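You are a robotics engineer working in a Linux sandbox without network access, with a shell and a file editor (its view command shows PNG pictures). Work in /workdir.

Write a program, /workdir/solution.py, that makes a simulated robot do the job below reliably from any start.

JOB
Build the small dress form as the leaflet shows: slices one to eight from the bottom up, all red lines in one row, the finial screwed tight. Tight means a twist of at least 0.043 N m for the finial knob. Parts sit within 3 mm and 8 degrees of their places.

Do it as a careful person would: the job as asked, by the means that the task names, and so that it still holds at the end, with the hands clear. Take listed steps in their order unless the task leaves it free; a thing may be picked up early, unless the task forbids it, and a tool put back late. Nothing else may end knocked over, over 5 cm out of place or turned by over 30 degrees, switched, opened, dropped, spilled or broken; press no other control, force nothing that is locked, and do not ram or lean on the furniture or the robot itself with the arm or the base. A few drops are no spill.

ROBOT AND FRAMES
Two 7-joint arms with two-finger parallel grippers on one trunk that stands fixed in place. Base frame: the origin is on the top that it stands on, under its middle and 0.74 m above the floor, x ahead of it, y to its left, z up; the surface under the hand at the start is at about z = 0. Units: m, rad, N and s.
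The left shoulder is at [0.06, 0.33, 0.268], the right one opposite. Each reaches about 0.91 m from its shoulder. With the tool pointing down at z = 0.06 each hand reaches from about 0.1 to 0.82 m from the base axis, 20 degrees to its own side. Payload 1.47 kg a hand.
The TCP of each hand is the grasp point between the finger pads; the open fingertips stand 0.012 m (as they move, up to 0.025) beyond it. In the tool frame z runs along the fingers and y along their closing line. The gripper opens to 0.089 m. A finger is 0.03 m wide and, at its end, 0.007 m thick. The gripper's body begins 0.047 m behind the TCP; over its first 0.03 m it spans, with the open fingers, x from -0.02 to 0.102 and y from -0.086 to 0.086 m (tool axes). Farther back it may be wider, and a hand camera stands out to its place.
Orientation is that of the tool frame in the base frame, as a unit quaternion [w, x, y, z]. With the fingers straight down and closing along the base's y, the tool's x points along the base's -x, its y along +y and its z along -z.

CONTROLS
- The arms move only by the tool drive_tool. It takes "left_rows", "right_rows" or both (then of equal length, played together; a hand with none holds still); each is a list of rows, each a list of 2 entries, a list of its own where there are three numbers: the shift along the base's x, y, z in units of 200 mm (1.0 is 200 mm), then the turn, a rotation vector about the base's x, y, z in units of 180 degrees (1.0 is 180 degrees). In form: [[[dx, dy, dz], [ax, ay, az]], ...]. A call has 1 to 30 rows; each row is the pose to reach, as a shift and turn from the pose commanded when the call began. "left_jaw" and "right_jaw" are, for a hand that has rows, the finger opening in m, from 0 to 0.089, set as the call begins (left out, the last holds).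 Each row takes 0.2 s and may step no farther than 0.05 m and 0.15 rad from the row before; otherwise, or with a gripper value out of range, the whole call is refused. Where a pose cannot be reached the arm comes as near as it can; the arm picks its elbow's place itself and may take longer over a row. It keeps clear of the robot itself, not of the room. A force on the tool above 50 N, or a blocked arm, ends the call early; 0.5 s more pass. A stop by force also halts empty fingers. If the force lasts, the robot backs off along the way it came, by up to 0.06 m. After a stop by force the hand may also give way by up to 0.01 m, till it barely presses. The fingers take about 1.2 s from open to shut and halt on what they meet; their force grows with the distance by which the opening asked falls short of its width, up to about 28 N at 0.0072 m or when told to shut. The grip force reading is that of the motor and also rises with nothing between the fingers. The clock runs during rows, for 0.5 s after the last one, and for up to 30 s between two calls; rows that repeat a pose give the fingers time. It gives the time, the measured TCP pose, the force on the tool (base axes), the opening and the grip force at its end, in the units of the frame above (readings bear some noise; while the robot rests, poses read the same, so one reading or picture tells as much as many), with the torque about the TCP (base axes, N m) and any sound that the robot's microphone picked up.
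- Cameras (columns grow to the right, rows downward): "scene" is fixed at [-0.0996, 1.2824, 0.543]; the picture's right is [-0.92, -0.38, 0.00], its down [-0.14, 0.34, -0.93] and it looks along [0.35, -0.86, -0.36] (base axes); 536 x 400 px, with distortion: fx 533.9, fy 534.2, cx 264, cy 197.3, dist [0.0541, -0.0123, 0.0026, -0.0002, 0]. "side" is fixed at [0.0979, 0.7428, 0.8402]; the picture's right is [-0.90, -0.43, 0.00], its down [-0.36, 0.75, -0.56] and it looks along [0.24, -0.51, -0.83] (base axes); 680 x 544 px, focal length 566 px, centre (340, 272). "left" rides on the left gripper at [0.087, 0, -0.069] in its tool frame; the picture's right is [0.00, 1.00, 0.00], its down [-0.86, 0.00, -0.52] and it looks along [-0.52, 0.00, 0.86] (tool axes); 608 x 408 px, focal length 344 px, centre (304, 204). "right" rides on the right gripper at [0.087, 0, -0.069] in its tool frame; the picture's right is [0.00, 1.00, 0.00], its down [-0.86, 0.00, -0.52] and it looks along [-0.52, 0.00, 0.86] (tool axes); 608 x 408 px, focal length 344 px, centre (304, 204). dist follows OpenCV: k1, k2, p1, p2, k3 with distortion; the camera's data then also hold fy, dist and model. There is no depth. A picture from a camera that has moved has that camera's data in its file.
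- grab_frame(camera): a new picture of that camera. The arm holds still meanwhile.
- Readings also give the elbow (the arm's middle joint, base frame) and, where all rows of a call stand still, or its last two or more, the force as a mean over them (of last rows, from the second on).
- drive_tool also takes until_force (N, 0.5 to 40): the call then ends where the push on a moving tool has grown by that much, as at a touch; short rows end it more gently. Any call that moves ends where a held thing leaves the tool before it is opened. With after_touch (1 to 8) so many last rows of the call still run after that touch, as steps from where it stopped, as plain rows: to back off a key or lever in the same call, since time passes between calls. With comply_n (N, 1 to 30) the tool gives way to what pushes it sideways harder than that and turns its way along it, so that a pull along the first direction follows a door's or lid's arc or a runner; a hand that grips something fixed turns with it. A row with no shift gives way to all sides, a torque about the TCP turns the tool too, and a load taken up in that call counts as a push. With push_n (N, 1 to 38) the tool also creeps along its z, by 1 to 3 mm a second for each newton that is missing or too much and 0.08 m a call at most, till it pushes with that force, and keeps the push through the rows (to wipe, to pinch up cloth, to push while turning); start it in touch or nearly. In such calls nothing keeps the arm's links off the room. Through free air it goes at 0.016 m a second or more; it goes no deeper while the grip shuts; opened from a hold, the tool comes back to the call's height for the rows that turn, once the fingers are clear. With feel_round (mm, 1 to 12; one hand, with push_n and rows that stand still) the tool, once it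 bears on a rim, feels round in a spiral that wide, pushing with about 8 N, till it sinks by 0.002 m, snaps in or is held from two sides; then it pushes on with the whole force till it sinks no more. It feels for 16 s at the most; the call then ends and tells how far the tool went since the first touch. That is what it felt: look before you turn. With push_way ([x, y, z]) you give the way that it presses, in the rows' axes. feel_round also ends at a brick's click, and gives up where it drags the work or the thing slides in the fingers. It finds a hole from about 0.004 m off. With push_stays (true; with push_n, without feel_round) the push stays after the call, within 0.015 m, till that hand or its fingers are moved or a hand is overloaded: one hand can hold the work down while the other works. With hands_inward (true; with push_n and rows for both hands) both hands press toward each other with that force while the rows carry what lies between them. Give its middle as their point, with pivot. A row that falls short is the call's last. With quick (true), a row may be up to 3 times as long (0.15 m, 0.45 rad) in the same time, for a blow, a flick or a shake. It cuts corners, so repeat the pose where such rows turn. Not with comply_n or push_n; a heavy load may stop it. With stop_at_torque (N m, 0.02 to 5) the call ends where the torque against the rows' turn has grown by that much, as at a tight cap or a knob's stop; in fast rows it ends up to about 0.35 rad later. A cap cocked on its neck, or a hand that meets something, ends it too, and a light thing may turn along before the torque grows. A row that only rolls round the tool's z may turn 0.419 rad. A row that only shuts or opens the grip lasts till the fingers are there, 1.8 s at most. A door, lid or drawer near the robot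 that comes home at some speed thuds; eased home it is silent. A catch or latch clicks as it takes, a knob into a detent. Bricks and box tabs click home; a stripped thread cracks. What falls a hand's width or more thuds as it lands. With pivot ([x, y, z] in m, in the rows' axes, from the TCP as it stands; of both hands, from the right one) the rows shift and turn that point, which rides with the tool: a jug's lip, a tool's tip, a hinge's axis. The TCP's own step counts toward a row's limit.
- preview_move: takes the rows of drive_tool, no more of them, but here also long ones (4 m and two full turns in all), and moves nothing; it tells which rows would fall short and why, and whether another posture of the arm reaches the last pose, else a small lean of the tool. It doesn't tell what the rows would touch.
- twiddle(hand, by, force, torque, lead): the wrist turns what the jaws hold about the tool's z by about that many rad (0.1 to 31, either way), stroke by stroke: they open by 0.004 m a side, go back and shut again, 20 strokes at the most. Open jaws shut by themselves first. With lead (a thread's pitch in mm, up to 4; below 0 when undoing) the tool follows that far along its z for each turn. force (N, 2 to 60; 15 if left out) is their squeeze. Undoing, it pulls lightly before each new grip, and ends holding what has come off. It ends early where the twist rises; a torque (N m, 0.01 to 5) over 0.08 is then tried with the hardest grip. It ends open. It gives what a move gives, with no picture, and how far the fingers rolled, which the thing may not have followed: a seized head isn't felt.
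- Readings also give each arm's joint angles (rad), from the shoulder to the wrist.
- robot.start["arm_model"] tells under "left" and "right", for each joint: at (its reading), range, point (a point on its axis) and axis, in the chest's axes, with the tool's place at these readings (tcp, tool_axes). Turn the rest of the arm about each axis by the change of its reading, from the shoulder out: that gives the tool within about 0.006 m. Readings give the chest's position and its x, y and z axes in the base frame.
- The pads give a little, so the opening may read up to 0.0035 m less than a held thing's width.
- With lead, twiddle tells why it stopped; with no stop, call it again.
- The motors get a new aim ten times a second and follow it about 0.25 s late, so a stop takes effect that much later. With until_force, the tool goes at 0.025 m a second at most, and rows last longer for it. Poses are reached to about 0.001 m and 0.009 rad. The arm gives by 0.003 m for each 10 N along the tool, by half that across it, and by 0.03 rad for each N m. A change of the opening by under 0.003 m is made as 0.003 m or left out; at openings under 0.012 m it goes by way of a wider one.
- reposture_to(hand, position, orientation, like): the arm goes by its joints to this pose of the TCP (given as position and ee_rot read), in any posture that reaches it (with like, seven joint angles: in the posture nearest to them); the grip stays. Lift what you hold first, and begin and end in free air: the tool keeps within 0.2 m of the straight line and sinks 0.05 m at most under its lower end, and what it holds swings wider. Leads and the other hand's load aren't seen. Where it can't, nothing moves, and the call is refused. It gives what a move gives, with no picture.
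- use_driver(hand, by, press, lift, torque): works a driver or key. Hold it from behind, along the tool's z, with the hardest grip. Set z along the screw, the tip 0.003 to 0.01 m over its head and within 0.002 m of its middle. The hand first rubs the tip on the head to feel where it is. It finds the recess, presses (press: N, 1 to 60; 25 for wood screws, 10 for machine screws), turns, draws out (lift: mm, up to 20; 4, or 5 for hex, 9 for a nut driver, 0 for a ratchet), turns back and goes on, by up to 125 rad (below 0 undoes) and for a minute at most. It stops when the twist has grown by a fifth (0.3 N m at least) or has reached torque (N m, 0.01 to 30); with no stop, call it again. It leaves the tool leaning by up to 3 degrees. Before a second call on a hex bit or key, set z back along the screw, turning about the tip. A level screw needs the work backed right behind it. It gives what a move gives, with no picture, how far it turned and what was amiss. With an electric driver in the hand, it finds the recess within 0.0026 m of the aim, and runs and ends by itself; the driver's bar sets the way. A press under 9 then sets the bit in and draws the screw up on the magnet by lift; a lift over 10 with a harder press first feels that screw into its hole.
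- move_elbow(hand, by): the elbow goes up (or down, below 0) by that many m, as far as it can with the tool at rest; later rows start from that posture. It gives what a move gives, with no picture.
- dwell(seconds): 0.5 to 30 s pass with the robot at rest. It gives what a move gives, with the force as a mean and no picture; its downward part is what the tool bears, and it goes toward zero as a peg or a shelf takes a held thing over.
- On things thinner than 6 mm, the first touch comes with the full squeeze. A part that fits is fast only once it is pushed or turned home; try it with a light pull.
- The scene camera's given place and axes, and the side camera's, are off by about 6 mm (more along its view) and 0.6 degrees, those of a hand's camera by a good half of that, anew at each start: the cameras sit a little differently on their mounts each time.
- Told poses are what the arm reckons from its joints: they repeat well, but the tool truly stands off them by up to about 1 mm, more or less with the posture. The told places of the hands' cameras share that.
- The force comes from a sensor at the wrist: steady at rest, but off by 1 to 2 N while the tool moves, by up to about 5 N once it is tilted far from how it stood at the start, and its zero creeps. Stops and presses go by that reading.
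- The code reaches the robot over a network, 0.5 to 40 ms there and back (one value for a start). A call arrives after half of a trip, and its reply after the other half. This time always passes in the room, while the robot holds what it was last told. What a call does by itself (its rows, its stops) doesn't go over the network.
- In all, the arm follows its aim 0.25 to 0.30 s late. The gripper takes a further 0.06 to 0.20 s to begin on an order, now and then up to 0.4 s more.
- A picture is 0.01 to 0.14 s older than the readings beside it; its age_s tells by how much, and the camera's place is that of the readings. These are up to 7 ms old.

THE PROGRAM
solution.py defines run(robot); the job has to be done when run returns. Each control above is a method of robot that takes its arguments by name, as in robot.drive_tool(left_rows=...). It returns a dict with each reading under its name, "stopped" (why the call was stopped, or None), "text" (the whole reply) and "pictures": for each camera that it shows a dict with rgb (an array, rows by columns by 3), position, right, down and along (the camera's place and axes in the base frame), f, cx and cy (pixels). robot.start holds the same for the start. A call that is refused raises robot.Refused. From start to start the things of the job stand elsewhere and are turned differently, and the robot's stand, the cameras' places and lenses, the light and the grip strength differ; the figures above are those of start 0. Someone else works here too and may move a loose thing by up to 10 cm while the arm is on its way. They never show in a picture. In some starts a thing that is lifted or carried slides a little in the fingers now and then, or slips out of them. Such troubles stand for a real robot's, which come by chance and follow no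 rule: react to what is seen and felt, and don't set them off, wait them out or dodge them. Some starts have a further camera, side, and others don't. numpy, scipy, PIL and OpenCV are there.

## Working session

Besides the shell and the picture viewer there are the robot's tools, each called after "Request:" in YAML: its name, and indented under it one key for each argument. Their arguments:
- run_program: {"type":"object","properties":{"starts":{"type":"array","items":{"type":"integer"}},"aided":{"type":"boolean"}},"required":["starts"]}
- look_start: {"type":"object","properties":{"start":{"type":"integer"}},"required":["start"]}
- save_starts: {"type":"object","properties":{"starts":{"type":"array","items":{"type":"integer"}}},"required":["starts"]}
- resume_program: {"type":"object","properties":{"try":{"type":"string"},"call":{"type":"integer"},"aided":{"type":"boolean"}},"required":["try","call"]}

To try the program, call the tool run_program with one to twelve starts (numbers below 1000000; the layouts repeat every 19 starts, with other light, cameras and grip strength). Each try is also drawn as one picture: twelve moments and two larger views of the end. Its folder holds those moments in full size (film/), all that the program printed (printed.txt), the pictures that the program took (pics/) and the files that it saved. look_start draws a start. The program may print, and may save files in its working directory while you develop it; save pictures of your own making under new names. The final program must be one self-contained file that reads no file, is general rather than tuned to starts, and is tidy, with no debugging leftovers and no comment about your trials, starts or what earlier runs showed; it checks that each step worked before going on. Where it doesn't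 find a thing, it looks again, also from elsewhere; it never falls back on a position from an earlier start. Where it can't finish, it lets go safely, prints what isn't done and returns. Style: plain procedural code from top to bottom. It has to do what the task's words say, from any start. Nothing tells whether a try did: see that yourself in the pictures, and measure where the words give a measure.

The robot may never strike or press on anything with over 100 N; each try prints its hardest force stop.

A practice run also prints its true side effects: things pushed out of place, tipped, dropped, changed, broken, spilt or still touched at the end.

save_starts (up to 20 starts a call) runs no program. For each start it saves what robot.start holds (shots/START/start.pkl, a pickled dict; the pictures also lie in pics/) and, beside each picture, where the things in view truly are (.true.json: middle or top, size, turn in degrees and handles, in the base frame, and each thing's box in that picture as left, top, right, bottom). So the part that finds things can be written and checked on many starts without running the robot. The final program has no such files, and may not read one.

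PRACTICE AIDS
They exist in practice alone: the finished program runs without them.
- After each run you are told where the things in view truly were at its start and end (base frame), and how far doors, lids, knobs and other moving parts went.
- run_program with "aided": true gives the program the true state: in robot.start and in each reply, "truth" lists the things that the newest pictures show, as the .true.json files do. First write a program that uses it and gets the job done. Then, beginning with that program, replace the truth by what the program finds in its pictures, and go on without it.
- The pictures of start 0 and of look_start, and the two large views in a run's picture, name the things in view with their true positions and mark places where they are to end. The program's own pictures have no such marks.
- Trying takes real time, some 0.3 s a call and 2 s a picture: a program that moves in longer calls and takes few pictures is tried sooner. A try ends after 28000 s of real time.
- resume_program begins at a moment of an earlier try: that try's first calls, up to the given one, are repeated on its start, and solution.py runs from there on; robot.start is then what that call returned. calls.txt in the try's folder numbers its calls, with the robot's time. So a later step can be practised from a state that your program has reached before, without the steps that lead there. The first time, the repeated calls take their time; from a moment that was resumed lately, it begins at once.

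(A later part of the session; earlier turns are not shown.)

```bash
cd /workdir && cp -r src old/src_038 && cp solution.py old/solution_038.py && sed -n 520,1000p solution.py
```

```text
    radius = np.array(radii)[:, :, None]
    return marking(x + radius * np.cos(angle), radius * np.sin(angle), z + height * (ring < 2), 1.0 * (ring < 2),
                   colour, (places[0], 0, z + height))


def slice_rings(k):
    if k == 7:
        return SHOULDER
    return [(18 * u, *((1 - u) * SECTIONS[k] + u * SECTIONS[k + 1] + 4 * u * (1 - u) * BULGES[k]))
            for u in np.linspace(0, 1, 5)]


def slice_body(k):
    return np.array([oval(*ring) for ring in slice_rings(k)])


def hole(radius):
    return dots((0,), [(0.35 * radius, 0.7 * radius, 1.65 * radius, 2.2 * radius)], 0, 0, DARK)


def slice_model(k):
    pegs, mark = (round_pegs(18), digit(k, 0, -13)) if k < 7 else ([square_peg(18, 24.4, 4.0)], digit(k, 19, 0))
    red = [(-front, z) for z, _, front, _ in slice_rings(k)[:5 if k < 7 else 4]]
    holes = [oval(0, r, r, r, 2, 16) + [x, 0, 0] for x, r in ((-12, 5.2), (12, 3.9))]
    under = dots((-12, 12), [(2, 4, 6.5, 9), (1.4, 2.8, 5.1, 7.5)], 0, 0, DARK)
    return solid([slice_body(k), *pegs], 18, 2 * np.pi, red, RED_WIDTHS[k], holes, mark, (mark, under))


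STUD = dots((0,), [(0.7, 1.6, 7.5, 10)], 15, 7, BRASS)
MODELS = {
    "foot": solid([turned([(0, 55.3), (5.9, 55.3), (8.8, 52.3), (18, 12)], count=72), square_peg(18, 27.5, 5.1)],
                  18, 2 * np.pi, [(-52, 9.2), (-24, 13.2), (-17, 16.4)], 2.8, mark=red_line((-24, 13.2), (-48, 9.8))),
    "stem": solid([turned([(0, 14), (13, 14), (18.3, 9)]), turned([(18.3, 9), (25.6, 13), (27.6, 13.1)]),
                   square_peg(28, 34.6, 5.1)], 28, np.pi / 2, faces=(None, hole(5.5))),
    "plate": solid([np.array([oval(z, *SECTIONS[0]) for z in (0, 12)]), *round_pegs(12)], 12, 2 * np.pi,
                   [(-25.3, 0), (-25.3, 12.3), (-11, 12.3)], 2.1, square_peg(0, 1, 5.6)[:1],
                   mark=red_line((-12, 12.3), (-22, 12.3)),
                   faces=(dots((-12, 12), [(1.5, 3, 11, 15), (1, 2, 10, 14)], 12, 6.6, -DARK), hole(5.5))),
    **{name: slice_model(k) for k, name in enumerate(SLICES)},
    "neck block": solid([turned([(0, 12.8), (14.9, 12.6)]), turned([(16, 2.8), (23.5, 2.6)], count=16)], 16, 0,
                        mark=STUD, faces=(STUD, hole(4.5))),
    "finial": solid([turned([(0, 8.9), (4, 9.7), (8, 10.5), (12, 10.9), (15, 10.5), (18, 9.1), (20, 5.2), (21, 2)])],
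                    21, 0, holes=turned([(0, 3.0)], count=16), faces=(None, hole(3.0))),
    "torso": solid([slice_body(k) + [0, 0, 57.5 + 18 * k] for k in range(2, 8)], 202, 2 * np.pi)}
SEATS = dict(zip(ORDER, np.cumsum([0] + [MODELS[name]["rise"] for name in ORDER])))

# ---------------------------------------------------------------- fitting a part's outline to pictures

def told_camera(picture):
    T = shift(*picture["position"])
    T[:3, :3] = Rotation.from_matrix(np.column_stack([picture[k] for k in ("right", "down", "along")])).as_matrix()
    return T


def make_view(picture, tool, mount, jaw):
    return {"rgb": picture["rgb"].astype(np.float32), "f": picture["f"], "centre": (picture["cx"], picture["cy"]),
            "tool": tool, "mount": mount, "jaw": jaw, "covers": []}


def camera_of(view):
    return view["tool"] @ view["mount"]


def project(view, points, T=np.eye(4)):
    local = apply(inverse(camera_of(view)) @ T, points)
    return local[..., :2] / np.maximum(local[..., 2:], 0.005) * view["f"] + view["centre"]


def cast(view, pixel, z):
    """The point at height z that a pixel shows."""
    camera = camera_of(view)
    ray = camera[:3, :3] @ np.append((np.asarray(pixel) - view["centre"]) / view["f"], 1)
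    return camera[:3, 3] + ray * (z - camera[2, 3]) / min(ray[2], -1e-6)


def pixels(image, places):
    flat = np.asarray(places, np.float32).reshape(-1, 2)
    padded = np.resize(flat, (len(flat) // 1024 + 1, 1024, 2))
    values = cv2.remap(image, padded, None, cv2.INTER_LINEAR, borderMode=cv2.BORDER_REPLICATE)
    return values.reshape(-1, *image.shape[2:])[:len(flat)].reshape(*np.shape(places)[:-1], *image.shape[2:])


def hull_of(places):
    return cv2.convexHull(places.astype(np.float32), returnPoints=False)[:, 0]


def depth_inside(hull, places):
    """How deep pixels lie inside a convex polygon (negative outside)."""
    inward = unit((np.roll(hull, -1, 0) - hull)[:, ::-1] * [-1, 1])
    return (places @ inward.T - (hull * inward).sum(1)).min(1)


def finger_covers(view):
    """Polygons that the two fingers hide."""
    tip, half = fingertip(view["jaw"]), view["jaw"] / 2
    covers = []
    for side in (-1, 1):
        corners = [[x, side * (half + y), tip + z] for x in (-0.016, 0.016)
                   for y, z in ((0, 0), (0.007, 0), (0, -0.05), (0.016, -0.05))]
        places = project(view, corners, view["tool"])
        covers.append(places[hull_of(places)])
    return covers


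def in_sight(view, places, margin=3.0):
    size = np.array(view["rgb"].shape[1::-1])
    seen = np.all((places > margin) & (places < size - 1 - margin), axis=1)
    for cover in finger_covers(view) + view["covers"]:
        seen &= depth_inside(cover, places) < -margin
    return seen


def outline(view, model, T, spacing=3.0):
    """Points on the part's visible edges, with their pixels and their normals in the picture."""
    vertices = model["vertices"]
    places = project(view, vertices, T)
    eye = apply(inverse(T), camera_of(view)[:3, 3])
    ends, red, owners, hulls = [], [], [], []
    for number, piece in enumerate(model["pieces"]):
        hull = piece["index"][hull_of(places[piece["index"]])]
        sight = unit(eye - vertices[piece["edges"][:, 0]])
        facing = np.einsum("ek,efk->ef", sight, piece["normals"]).min(1) > 0.12
        ends += [np.column_stack([hull, np.roll(hull, -1)]), piece["edges"][facing]]
        red += [np.zeros(len(hull), bool), piece["red"][facing]]
        owners.append(np.full(len(hull) + facing.sum(), number))
        hulls.append(places[hull])
    ends, red, owners = np.vstack(ends), np.concatenate(red), np.concatenate(owners)
    along = places[ends[:, 1]] - places[ends[:, 0]]
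    length = np.linalg.norm(along, axis=1)
    passed = np.cumsum(length)
    marks = np.arange(min(spacing, passed[-1]) / 2, passed[-1], max(spacing, passed[-1] / 600))
    edge = np.searchsorted(passed, marks)
    part = (1 - (passed[edge] - marks) / length[edge])[:, None]
    points = vertices[ends[edge, 0]] * (1 - part) + vertices[ends[edge, 1]] * part
    places = project(view, points, T)
    seen = in_sight(view, places)
    share = seen.mean()
    owner, bases = owners[edge], np.array([piece["base"] for piece in model["pieces"]])
    for number, hull in enumerate(hulls):
        behind = (owner != number) & ((owner < number) == (eye[2] > bases[np.maximum(owner, number)]))
        seen[behind] &= depth_inside(hull, places[behind]) < -1.5
    edge = edge[seen]
    return {"points": points[seen], "places": places[seen], "normals": unit(along[edge, ::-1] * [1, -1]),
            "red": red[edge], "share": share}


def edge_profiles(view, line, reach):
    """The strength of colour steps along each normal, every half pixel within reach."""
    offsets = np.arange(-reach - 2, reach + 2.1, 0.5)
    across = line["normals"][:, ::-1] * [1, -1]
    places = (line["places"][:, None, None] + offsets[:, None, None] * line["normals"][:, None, None]
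              + np.array([-1.2, 0, 1.2])[:, None] * across[:, None, None])
    colours = pixels(view["rgb"], places).mean(2)
    taps = np.arange(-4, 5) * np.exp(-np.arange(-4, 5) ** 2 / 4.5)
    steps = np.lib.stride_tricks.sliding_window_view(colours, 9, axis=1) @ (2 * taps / (taps @ np.arange(-4, 5)))
    strength = np.where(line["red"][:, None], np.maximum(steps @ RED, 0), np.linalg.norm(steps, axis=2))
    level = colours.mean((1, 2))[:, None]
    return offsets[4:-4], strength * np.sqrt(150 / (level + 30))


def find_edges(view, line, reach):
    """For each outline point, how far along its normal the likeliest edge lies, and a weight."""
    offsets, strength = edge_profiles(view, line, reach)
    before, here, after = strength[:, :-2], strength[:, 1:-1], strength[:, 2:]
    merit = np.where((here >= before) & (here > after), here ** 0.7 * np.exp(-(offsets[1:-1] / reach) ** 2), 0)
    rows, best = np.arange(len(merit)), merit.argmax(1)
    before, here, after = before[rows, best], here[rows, best], after[rows, best]
    offset = offsets[1:-1][best] + 0.25 * (before - after) / np.minimum(before - 2 * here + after, -1e-6)
    weight = (merit[rows, best] > 0) * here ** 2 / (here ** 2 + 8.0 ** 2)
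    return np.clip(offset, -reach, reach), weight / (1 + (3 * offset / reach) ** 2) ** 2


def edge_maps(view):
    """For eight directions, how clearly each pixel shows an edge across that direction (0 to 1)."""
    if "maps" not in view:
        smooth = cv2.GaussianBlur(view["rgb"], (0, 0), 1.1)
        across, down = (cv2.Sobel(smooth, cv2.CV_32F, dx, 1 - dx, scale=1 / 8) for dx in (1, 0))
        xx, xy, yy = (cv2.transform(a * b, np.ones((1, 3)))
                      for a, b in ((across, across), (across, down), (down, down)))
        steps = np.array([np.sqrt(np.abs(c * c * xx + 2 * c * s * xy + s * s * yy)) for c, s in
                          np.float32([(np.cos(angle), np.sin(angle)) for angle in np.arange(8) * np.pi / 8])])
        view["maps"] = np.maximum(steps - np.roll(steps, 4, 0), 0) / (steps + 3)
    return view["maps"]


def outline_scores(view, line, moves):
    """How well the outline lies on edges when it is moved by each of these whole pixel steps."""
    maps = edge_maps(view)
    _, height, width = maps.shape
    direction = np.round(np.arctan2(*line["normals"].T[::-1]) * 8 / np.pi).astype(int) % 8
    columns, rows = np.round(line["places"]).astype(int).T
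    columns, rows = np.clip(columns + moves[:, :1], 0, width - 1), np.clip(rows + moves[:, 1:], 0, height - 1)
    return maps.ravel()[(direction * height + rows) * width + columns].mean(1)


def find_shift(view, line, reach):
    """The pixel step within reach that best lays the whole outline on edges, and its score."""
    steps = np.arange(-reach, reach + 1)
    moves = np.stack(np.meshgrid(steps, steps), 2).reshape(-1, 2)
    scores = outline_scores(view, line, moves)
    return moves[scores.argmax()], scores.max()


def twist(step):
    return shift(*step[:3]) @ turn(*step[3:])


def edge_terms(view, model, T, reach):
    """The outline's errors and weights, and its slopes for small motions of the part, the camera and the tool."""
    line = outline(view, model, T)
    if len(line["points"]) < 12:
        return np.zeros(0), np.zeros(0), np.zeros((0, 18))
    if reach > 9:
        move, score = find_shift(view, line, reach)
        error = line["normals"] @ move
        weight = np.full(len(error), 8 * (score > 0.25) / len(error))
    else:
        error, weight = find_edges(view, line, reach)
    seen_from = inverse(camera_of(view)) @ T
    points = apply(seen_from, line["points"])
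    depth, normals = points[:, 2:], line["normals"]
    gradient = view["f"] / depth * np.hstack([normals, -(normals * points[:, :2]).sum(1, keepdims=True) / depth])
    slopes = []
    for frame, sign in ((inverse(seen_from), 1), (np.eye(4), -1), (view["mount"], -1)):
        way = sign * gradient @ frame[:3, :3].T
        slopes += [way, np.cross(apply(frame, points), way)]
    return error, weight, np.hstack(slopes)


def refine(views, name, T, slack, reaches=(6, 5, 4, 3, 2, 2), mount_slack=(1e-7,) * 6):
    """Fits a part's pose, and if it is given slack the camera's mount, to pictures of one hand.

    A slack tells how far each of x, y, z and the three turns may be off. Returns the pose and the mount.
    """
    count = 12 + 6 * len(views)
    spread = np.concatenate([slack, mount_slack, np.tile([0.0004] * 3 + [0.0008] * 3, len(views))])
    state = np.zeros(count)
    for reach in reaches:
        normal, pull = np.diag(spread ** -2.0), -state / spread ** 2
        for k, view in enumerate(views):
            index = np.r_[:12, 12 + 6 * k:18 + 6 * k]
            if reach > 9:
                edge_maps(view)
            moved = {**view, "mount": view["mount"] @ twist(state[6:12]),
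                     "tool": view["tool"] @ twist(state[index[12:]])}
            error, weight, slopes = edge_terms(moved, MODELS[name], T @ twist(state[:6]), reach)
            normal[np.ix_(index, index)] += slopes.T @ (slopes * weight[:, None])
            pull[index] += slopes.T @ (weight * error)
        state += np.linalg.solve(normal, pull)
    return T @ twist(state[:6]), views[0]["mount"] @ twist(state[6:12])


def mark_shades(view, mark, poses):
    """For each pose of a part, the picture's pattern at the place of its mark, without its level and contrast."""
    local = (inverse(camera_of(view)) @ poses).astype(np.float32)
    x, y, z = (local[:, :3, :3] @ mark["points"].T.astype(np.float32) + local[:, :3, 3:]).swapaxes(0, 1)
    scale = view["f"] / np.maximum(z, 0.005)
    places = np.stack([x * scale + view["centre"][0], y * scale + view["centre"][1]], 2)
    shade = pixels(cv2.transform(view["rgb"], mark["colour"][None]), places)
    shade -= shade.mean(1, keepdims=True)
    return shade / np.sqrt((shade ** 2).sum(1, keepdims=True) + 9 * shade.shape[1])


def mark_score(view, mark, poses):
    """For each pose of a part, how well the picture shows its mark there (-1 to 1)."""
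    return mark_shades(view, mark, poses) @ mark["ink"]


def edge_score(view, name, T):
    """How well the picture shows the part's outline at this pose (0 to 1)."""
    line = outline(view, MODELS[name], T)
    return find_shift(view, line, 1)[1] if line["share"] > 0.35 and len(line["points"]) > 12 else 0.0


def middle_of(name, T):
    return apply(T, MODELS[name]["rise"] / 2 * UP)


def best_shift(view, name, T, reach):
    """The shift of T, within reach (m) and level if seen from above, at which the outline fits best: (score, pose)."""
    line, camera = outline(view, MODELS[name], T), camera_of(view)
    if len(line["points"]) <= 12:
        return -1.0, T
    sight = middle_of(name, T) - camera[:3, 3]
    move, score = find_shift(view, line, int(reach * view["f"] / np.linalg.norm(sight)) + 1)
    ray = sight + camera[:3, :2] @ move * (sight @ camera[:3, 2]) / view["f"]
    return score, shift(*(ray * sight[2] / ray[2] if unit(ray)[2] < -0.4 else ray) - sight) @ T


def best_of(scored):
    return max(scored, key=lambda entry: entry[0])


def search(view, name, T, reach, yaws=(0.0,)):
    """The pose, within reach of T and turned by one of the yaws, whose outline fits best."""
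    return best_of(best_shift(view, name, T @ turn(0, 0, yaw), reach) for yaw in yaws)[1]


# ---------------------------------------------------------------- recognising parts

def dark_spots(view, channel, size, z, sign=1):
    """Places at height z that look dark (with sign -1, light) in a colour channel over about this radius, by rank."""
    eye = camera_of(view)[:3, 3]
    scale = min(1.0, 4.5 * (eye[2] - z) / (size * view["f"]))
    weight = np.ones(view["rgb"].shape[:2], np.float32)
    for cover in finger_covers(view) + view["covers"]:
        cv2.fillConvexPoly(weight, np.round(cover).astype(np.int32), 0.0)
    weight = cv2.erode(weight, np.ones((7, 7)))
    shrunk = [cv2.resize(image, None, fx=scale, fy=scale, interpolation=cv2.INTER_AREA)
              for image in (sign * np.log(view["rgb"][..., channel] + 12) * weight, weight)]
    shade, weight = (cv2.GaussianBlur(image, (0, 0), 2.7) for image in shrunk)
    xx, xy, yy = (cv2.Sobel(shade / (weight + 1e-4), cv2.CV_32F, 2 - k, k, scale=0.25) for k in range(3))
    depth = (xx + yy - np.hypot(xx - yy, 2 * xy)) * (weight > 0.6)
    rows, columns = np.nonzero((depth == cv2.dilate(depth, np.ones((7, 7)))) & (depth > 0.002))
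    found = (np.column_stack([columns, rows])[np.argsort(-depth[rows, columns])] + 0.5) / scale - 0.5
    places = np.array([cast(view, pixel, z) for pixel in found]).reshape(-1, 3)
    length = np.linalg.norm(places - eye, axis=1)
    return places[(length < 0.55) & (eye[2] - z > 0.6 * length)]


def level_poses(places, yaws):
    poses = np.tile(np.eye(4), (len(places), len(yaws), 1, 1))
    poses[..., :3, :3] = Rotation.from_rotvec(np.outer(yaws, UP)).as_matrix()
    poses[..., :3, 3] = np.asarray(places)[:, None]
    return poses.reshape(-1, 4, 4)


def measure(views, name, T, reach, tilt=0.002):
    """Fits a part that stands within reach of T to the views."""
    keyed = MODELS[name]["period"] > 0
    T = search(views[-1], name, T, reach, np.radians([0, -5, 5, -10, 10]) if keyed else [0])
    return refine(views, name, T, [0.003, 0.003, 0.003, tilt, tilt, 0.1 if keyed else 1e-5])[0]


def slice_guesses(view, names, place):
    """Names and poses of the slices whose digit may be the dark patch at this place."""
    poses = level_poses(place + np.mgrid[-3:4, -3:4, :1].reshape(3, -1).T * 0.0013, np.arange(36) * np.pi / 18)
    grid = MODELS[SLICES[0]]["mark"]
    shades, guesses = mark_shades(view, grid, poses @ shift(*-grid["anchor"])), []
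    for name in names:
        mark = MODELS[name]["mark"]
        scores = shades @ mark["ink"]
        first = scores.argmax()
        second = np.argmax(scores * (poses[:, :3, 0] @ poses[first, :3, 0] < 0))
        guesses += [(scores[k], name, poses[k] @ shift(*-mark["anchor"])) for k in (first, second)]
    guesses.sort(key=lambda guess: -guess[0])
    return [(name, T) for score, name, T in guesses[:4] if score > max(0.7, guesses[0][0] - 0.15)]


def outline_guess(view, name, place):
    """The pose at which a dark part would best explain the dark patch at this place."""
    model = MODELS[name]
    T = shift(*place - model["rise"] / 2 * UP)
    T = search(view, name, T, 0.3 * model["radius"] + 0.004, np.arange(12 if name == "plate" else 1) * np.pi / 12)
    if name == "stem":
        return search(view, name, T, 0.001, np.arange(6) * np.pi / 12)
    if model["period"]:
        yaws = np.arange(120) * np.pi / 60
        tries = T @ level_poses(np.zeros((1, 3)), yaws if name == "foot" else yaws[np.abs(np.sin(yaws)) < 0.2])
        return tries[mark_score(view, model["mark"], tries).argmax()]
    return T


def is_material(name, shade):
    """Whether the logarithm of a colour suits the black foot, the brass finial or the brown wooden parts."""
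    reddish, yellowish = shade[:2] - shade[1:]
    return reddish < 0.2 if name == "foot" else reddish > 0.08 and (yellowish > 0.62) == (name == "finial")


def figure(view, name, T):
    """How cleanly a dark part's silhouette parts from its surroundings (0 to 1); 0 if the colour isn't the part's."""
    places = project(view, MODELS[name]["vertices"], T)
    low, high = places.min(0), places.max(0)
    grid = (low + high) / 2 + np.mgrid[-0.7:0.7:24j, -0.7:0.7:24j].reshape(2, -1).T * (high - low)
    grid = grid[in_sight(view, grid)]
    pieces = [places[piece["index"]] for piece in MODELS[name]["pieces"]]
    depth = np.max([depth_inside(piece[hull_of(piece)], grid) for piece in pieces], 0) / (high - low).mean()
    colours = np.log(pixels(view["rgb"], grid) + 8)
    inside, outside = colours[depth > 0.02], colours[(depth < -0.02) & (depth > -0.15)]
    if min(len(inside), len(outside)) < 20:
        return 0.0
    own, around = np.median(inside, 0), np.median(outside, 0)
    if not is_material(name, own) or own[2] > around[2] - 0.1:
        return 0.0
    way = (np.eye(3) - 0.8 / 3) @ (own - around)
    between = way @ (own + around) / 2
    return max(0.0, np.mean(inside @ way > between) - np.mean(outside @ way > between))


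def likeness(view, name, T):
    """How clearly the view shows this loose part at this pose: 1 to 2, or 0 if it doesn't."""
    signs = [mark_score(view, MODELS[name]["mark"], T[None])[0]] if MODELS[name]["mark"] else []
    if name not in SLICES and not (name == "plate" and signs[0] > 0.88):
        signs.insert(0, figure(view, name, T))
    edge = edge_score(view, name, T)
    if edge < 0.42 or signs[0] < 0.6 or signs[-1] < 0.45 or edge + np.mean(signs) < (1.25 if name == "stem" else 1.33):
        return 0.0
    return edge + np.mean(signs) - 0.1 * (name == "stem")


def recognise(view, names, floor, allowed):
    """Sightings (likeness, name, pose, view) of upright parts at about this floor height and at allowed places."""
    guesses = []
    for group, channel, size, z, most in ((SLICES, 0, 0.005, 0.018, 24), (["plate"], 2, 0.03, 0.006, 5),
                                          (["stem", "neck block", "finial"], 2, 0.013, 0.01, 8),
                                          (["foot"], 2, 0.05, 0.009, 3)):
        wanted = [name for name in group if name in names]
        places = dark_spots(view, channel, size, floor + z) if wanted else np.zeros((0, 3))
        for place in places[allowed(places)][:most]:
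            guesses += (slice_guesses(view, wanted, place) if group is SLICES else
                        [(name, outline_guess(view, name, place)) for name in wanted])
    sightings = []
    for name, T in guesses:
        if edge_score(view, name, search(view, name, T, 0.002, [0, -0.1, 0.1])) > 0.33:
            T = measure([view], name, T, 0.004)
            sightings.append((likeness(view, name, T), name, T, view))
    view.pop("maps", None)
    return [sighting for sighting in sightings if sighting[0] > 0]


def roughness(view, points):
    """How steeply the picture changes at each point: small on bare wood or felt, nan where it is hidden."""
    shade = cv2.GaussianBlur(np.log(view["rgb"] + 20), (0, 0), 1.3)
    slope = np.hypot(*(cv2.Sobel(shade, cv2.CV_32F, dx, 1 - dx, scale=1 / 8) for dx in (1, 0))).max(2)
    places = project(view, points)
    seen = in_sight(view, places.reshape(-1, 2)).reshape(places.shape[:-1])
    return np.where(seen, pixels(slope, places), np.nan)


def covered_by(view, name, T):
    """The view with what this part hides left out."""
    places = project(view, MODELS[name]["vertices"], T)
    return {**view, "covers": [places[hull_of(places)]]}


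# ---------------------------------------------------------------- recognising a part that has tumbled

def attitudes(step, spins):
    """Rotations that point a part's z every way, about step apart, each spun round z in so many ways."""
    rank, spin = np.mgrid[:int(4 * np.pi / step ** 2), :spins].reshape(2, -1)
    slope, bearing = np.arccos(1 - 2 * rank / rank.max()), 2.4 * rank
    return Rotation.from_euler("ZYZ", np.column_stack([bearing, slope, 2 * np.pi * spin / spins - bearing])).as_matrix()


def resting_poses(view, name, anchor, places, floor, turns):
    """The part in each attitude on the floor, with its anchor where the view shows each of the places."""
    eye = camera_of(view)[:3, 3]
    rays = np.reshape(places, (-1, 1, 3)) - eye
    height = floor - (turns[:, 2] @ (MODELS[name]["vertices"] - anchor).T).min(1)
    poses = np.tile(np.eye(4), (len(rays), len(turns), 1, 1))
    poses[..., :3, :3] = turns
    poses[..., :3, 3] = eye + rays * (height[:, None] - eye[2]) / rays[..., 2:] - turns @ anchor
    return poses.reshape(-1, 4, 4)


def face_guesses(view, name, floor, allowed):
    """For each spot that may belong to a face of a slice or the plate, the poses that best explain it."""
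    eye, turns, guesses = camera_of(view)[:3, 3], attitudes(0.25, 36), []
    for side, mark in zip((1, -1), MODELS[name]["faces"]):
        places, matches = dark_spots(view, 0, 0.005, floor + 0.02, -np.sign(mark["colour"][0])), []
        for place in places[allowed(places)][:24]:
            facing = turns[side * turns[:, :, 2] @ unit(eye - place) > 0.55]
            near = place + np.mgrid[-1:2, -1:2, :1].reshape(3, -1).T * 0.0013
            poses = resting_poses(view, name, mark["anchor"], near, floor + 0.003, facing)
            scores = mark_score(view, mark, poses).reshape(len(near), -1)
            best = np.argsort(-scores.max(0))[:60]
            matches.append((scores.max(), poses[scores.argmax(0)[best] * len(facing) + best]))
        guesses += [poses for score, poses in sorted(matches, key=lambda match: -match[0])[:3] if score > 0.6]
    return guesses


def blob_guesses(view, name, floor, allowed):
    """For each patch that has the colour of a small round part, that part in all attitudes."""
    places, anchor = dark_spots(view, 2, 0.013, floor + 0.012), MODELS[name]["rise"] / 2 * UP
    disc = MODELS[name]["body"] * [0.6, 0.6, 0]
    return [resting_poses(view, name, anchor, place, floor, attitudes(0.28, 1)) for place in places[allowed(places)][:8]
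            if is_material(name, np.log(np.median(pixels(view["rgb"], project(view, place + disc)), 0) + 8))]


def lowest_point(name, T):
    return apply(T, MODELS[name]["vertices"])[:, 2].min()
```

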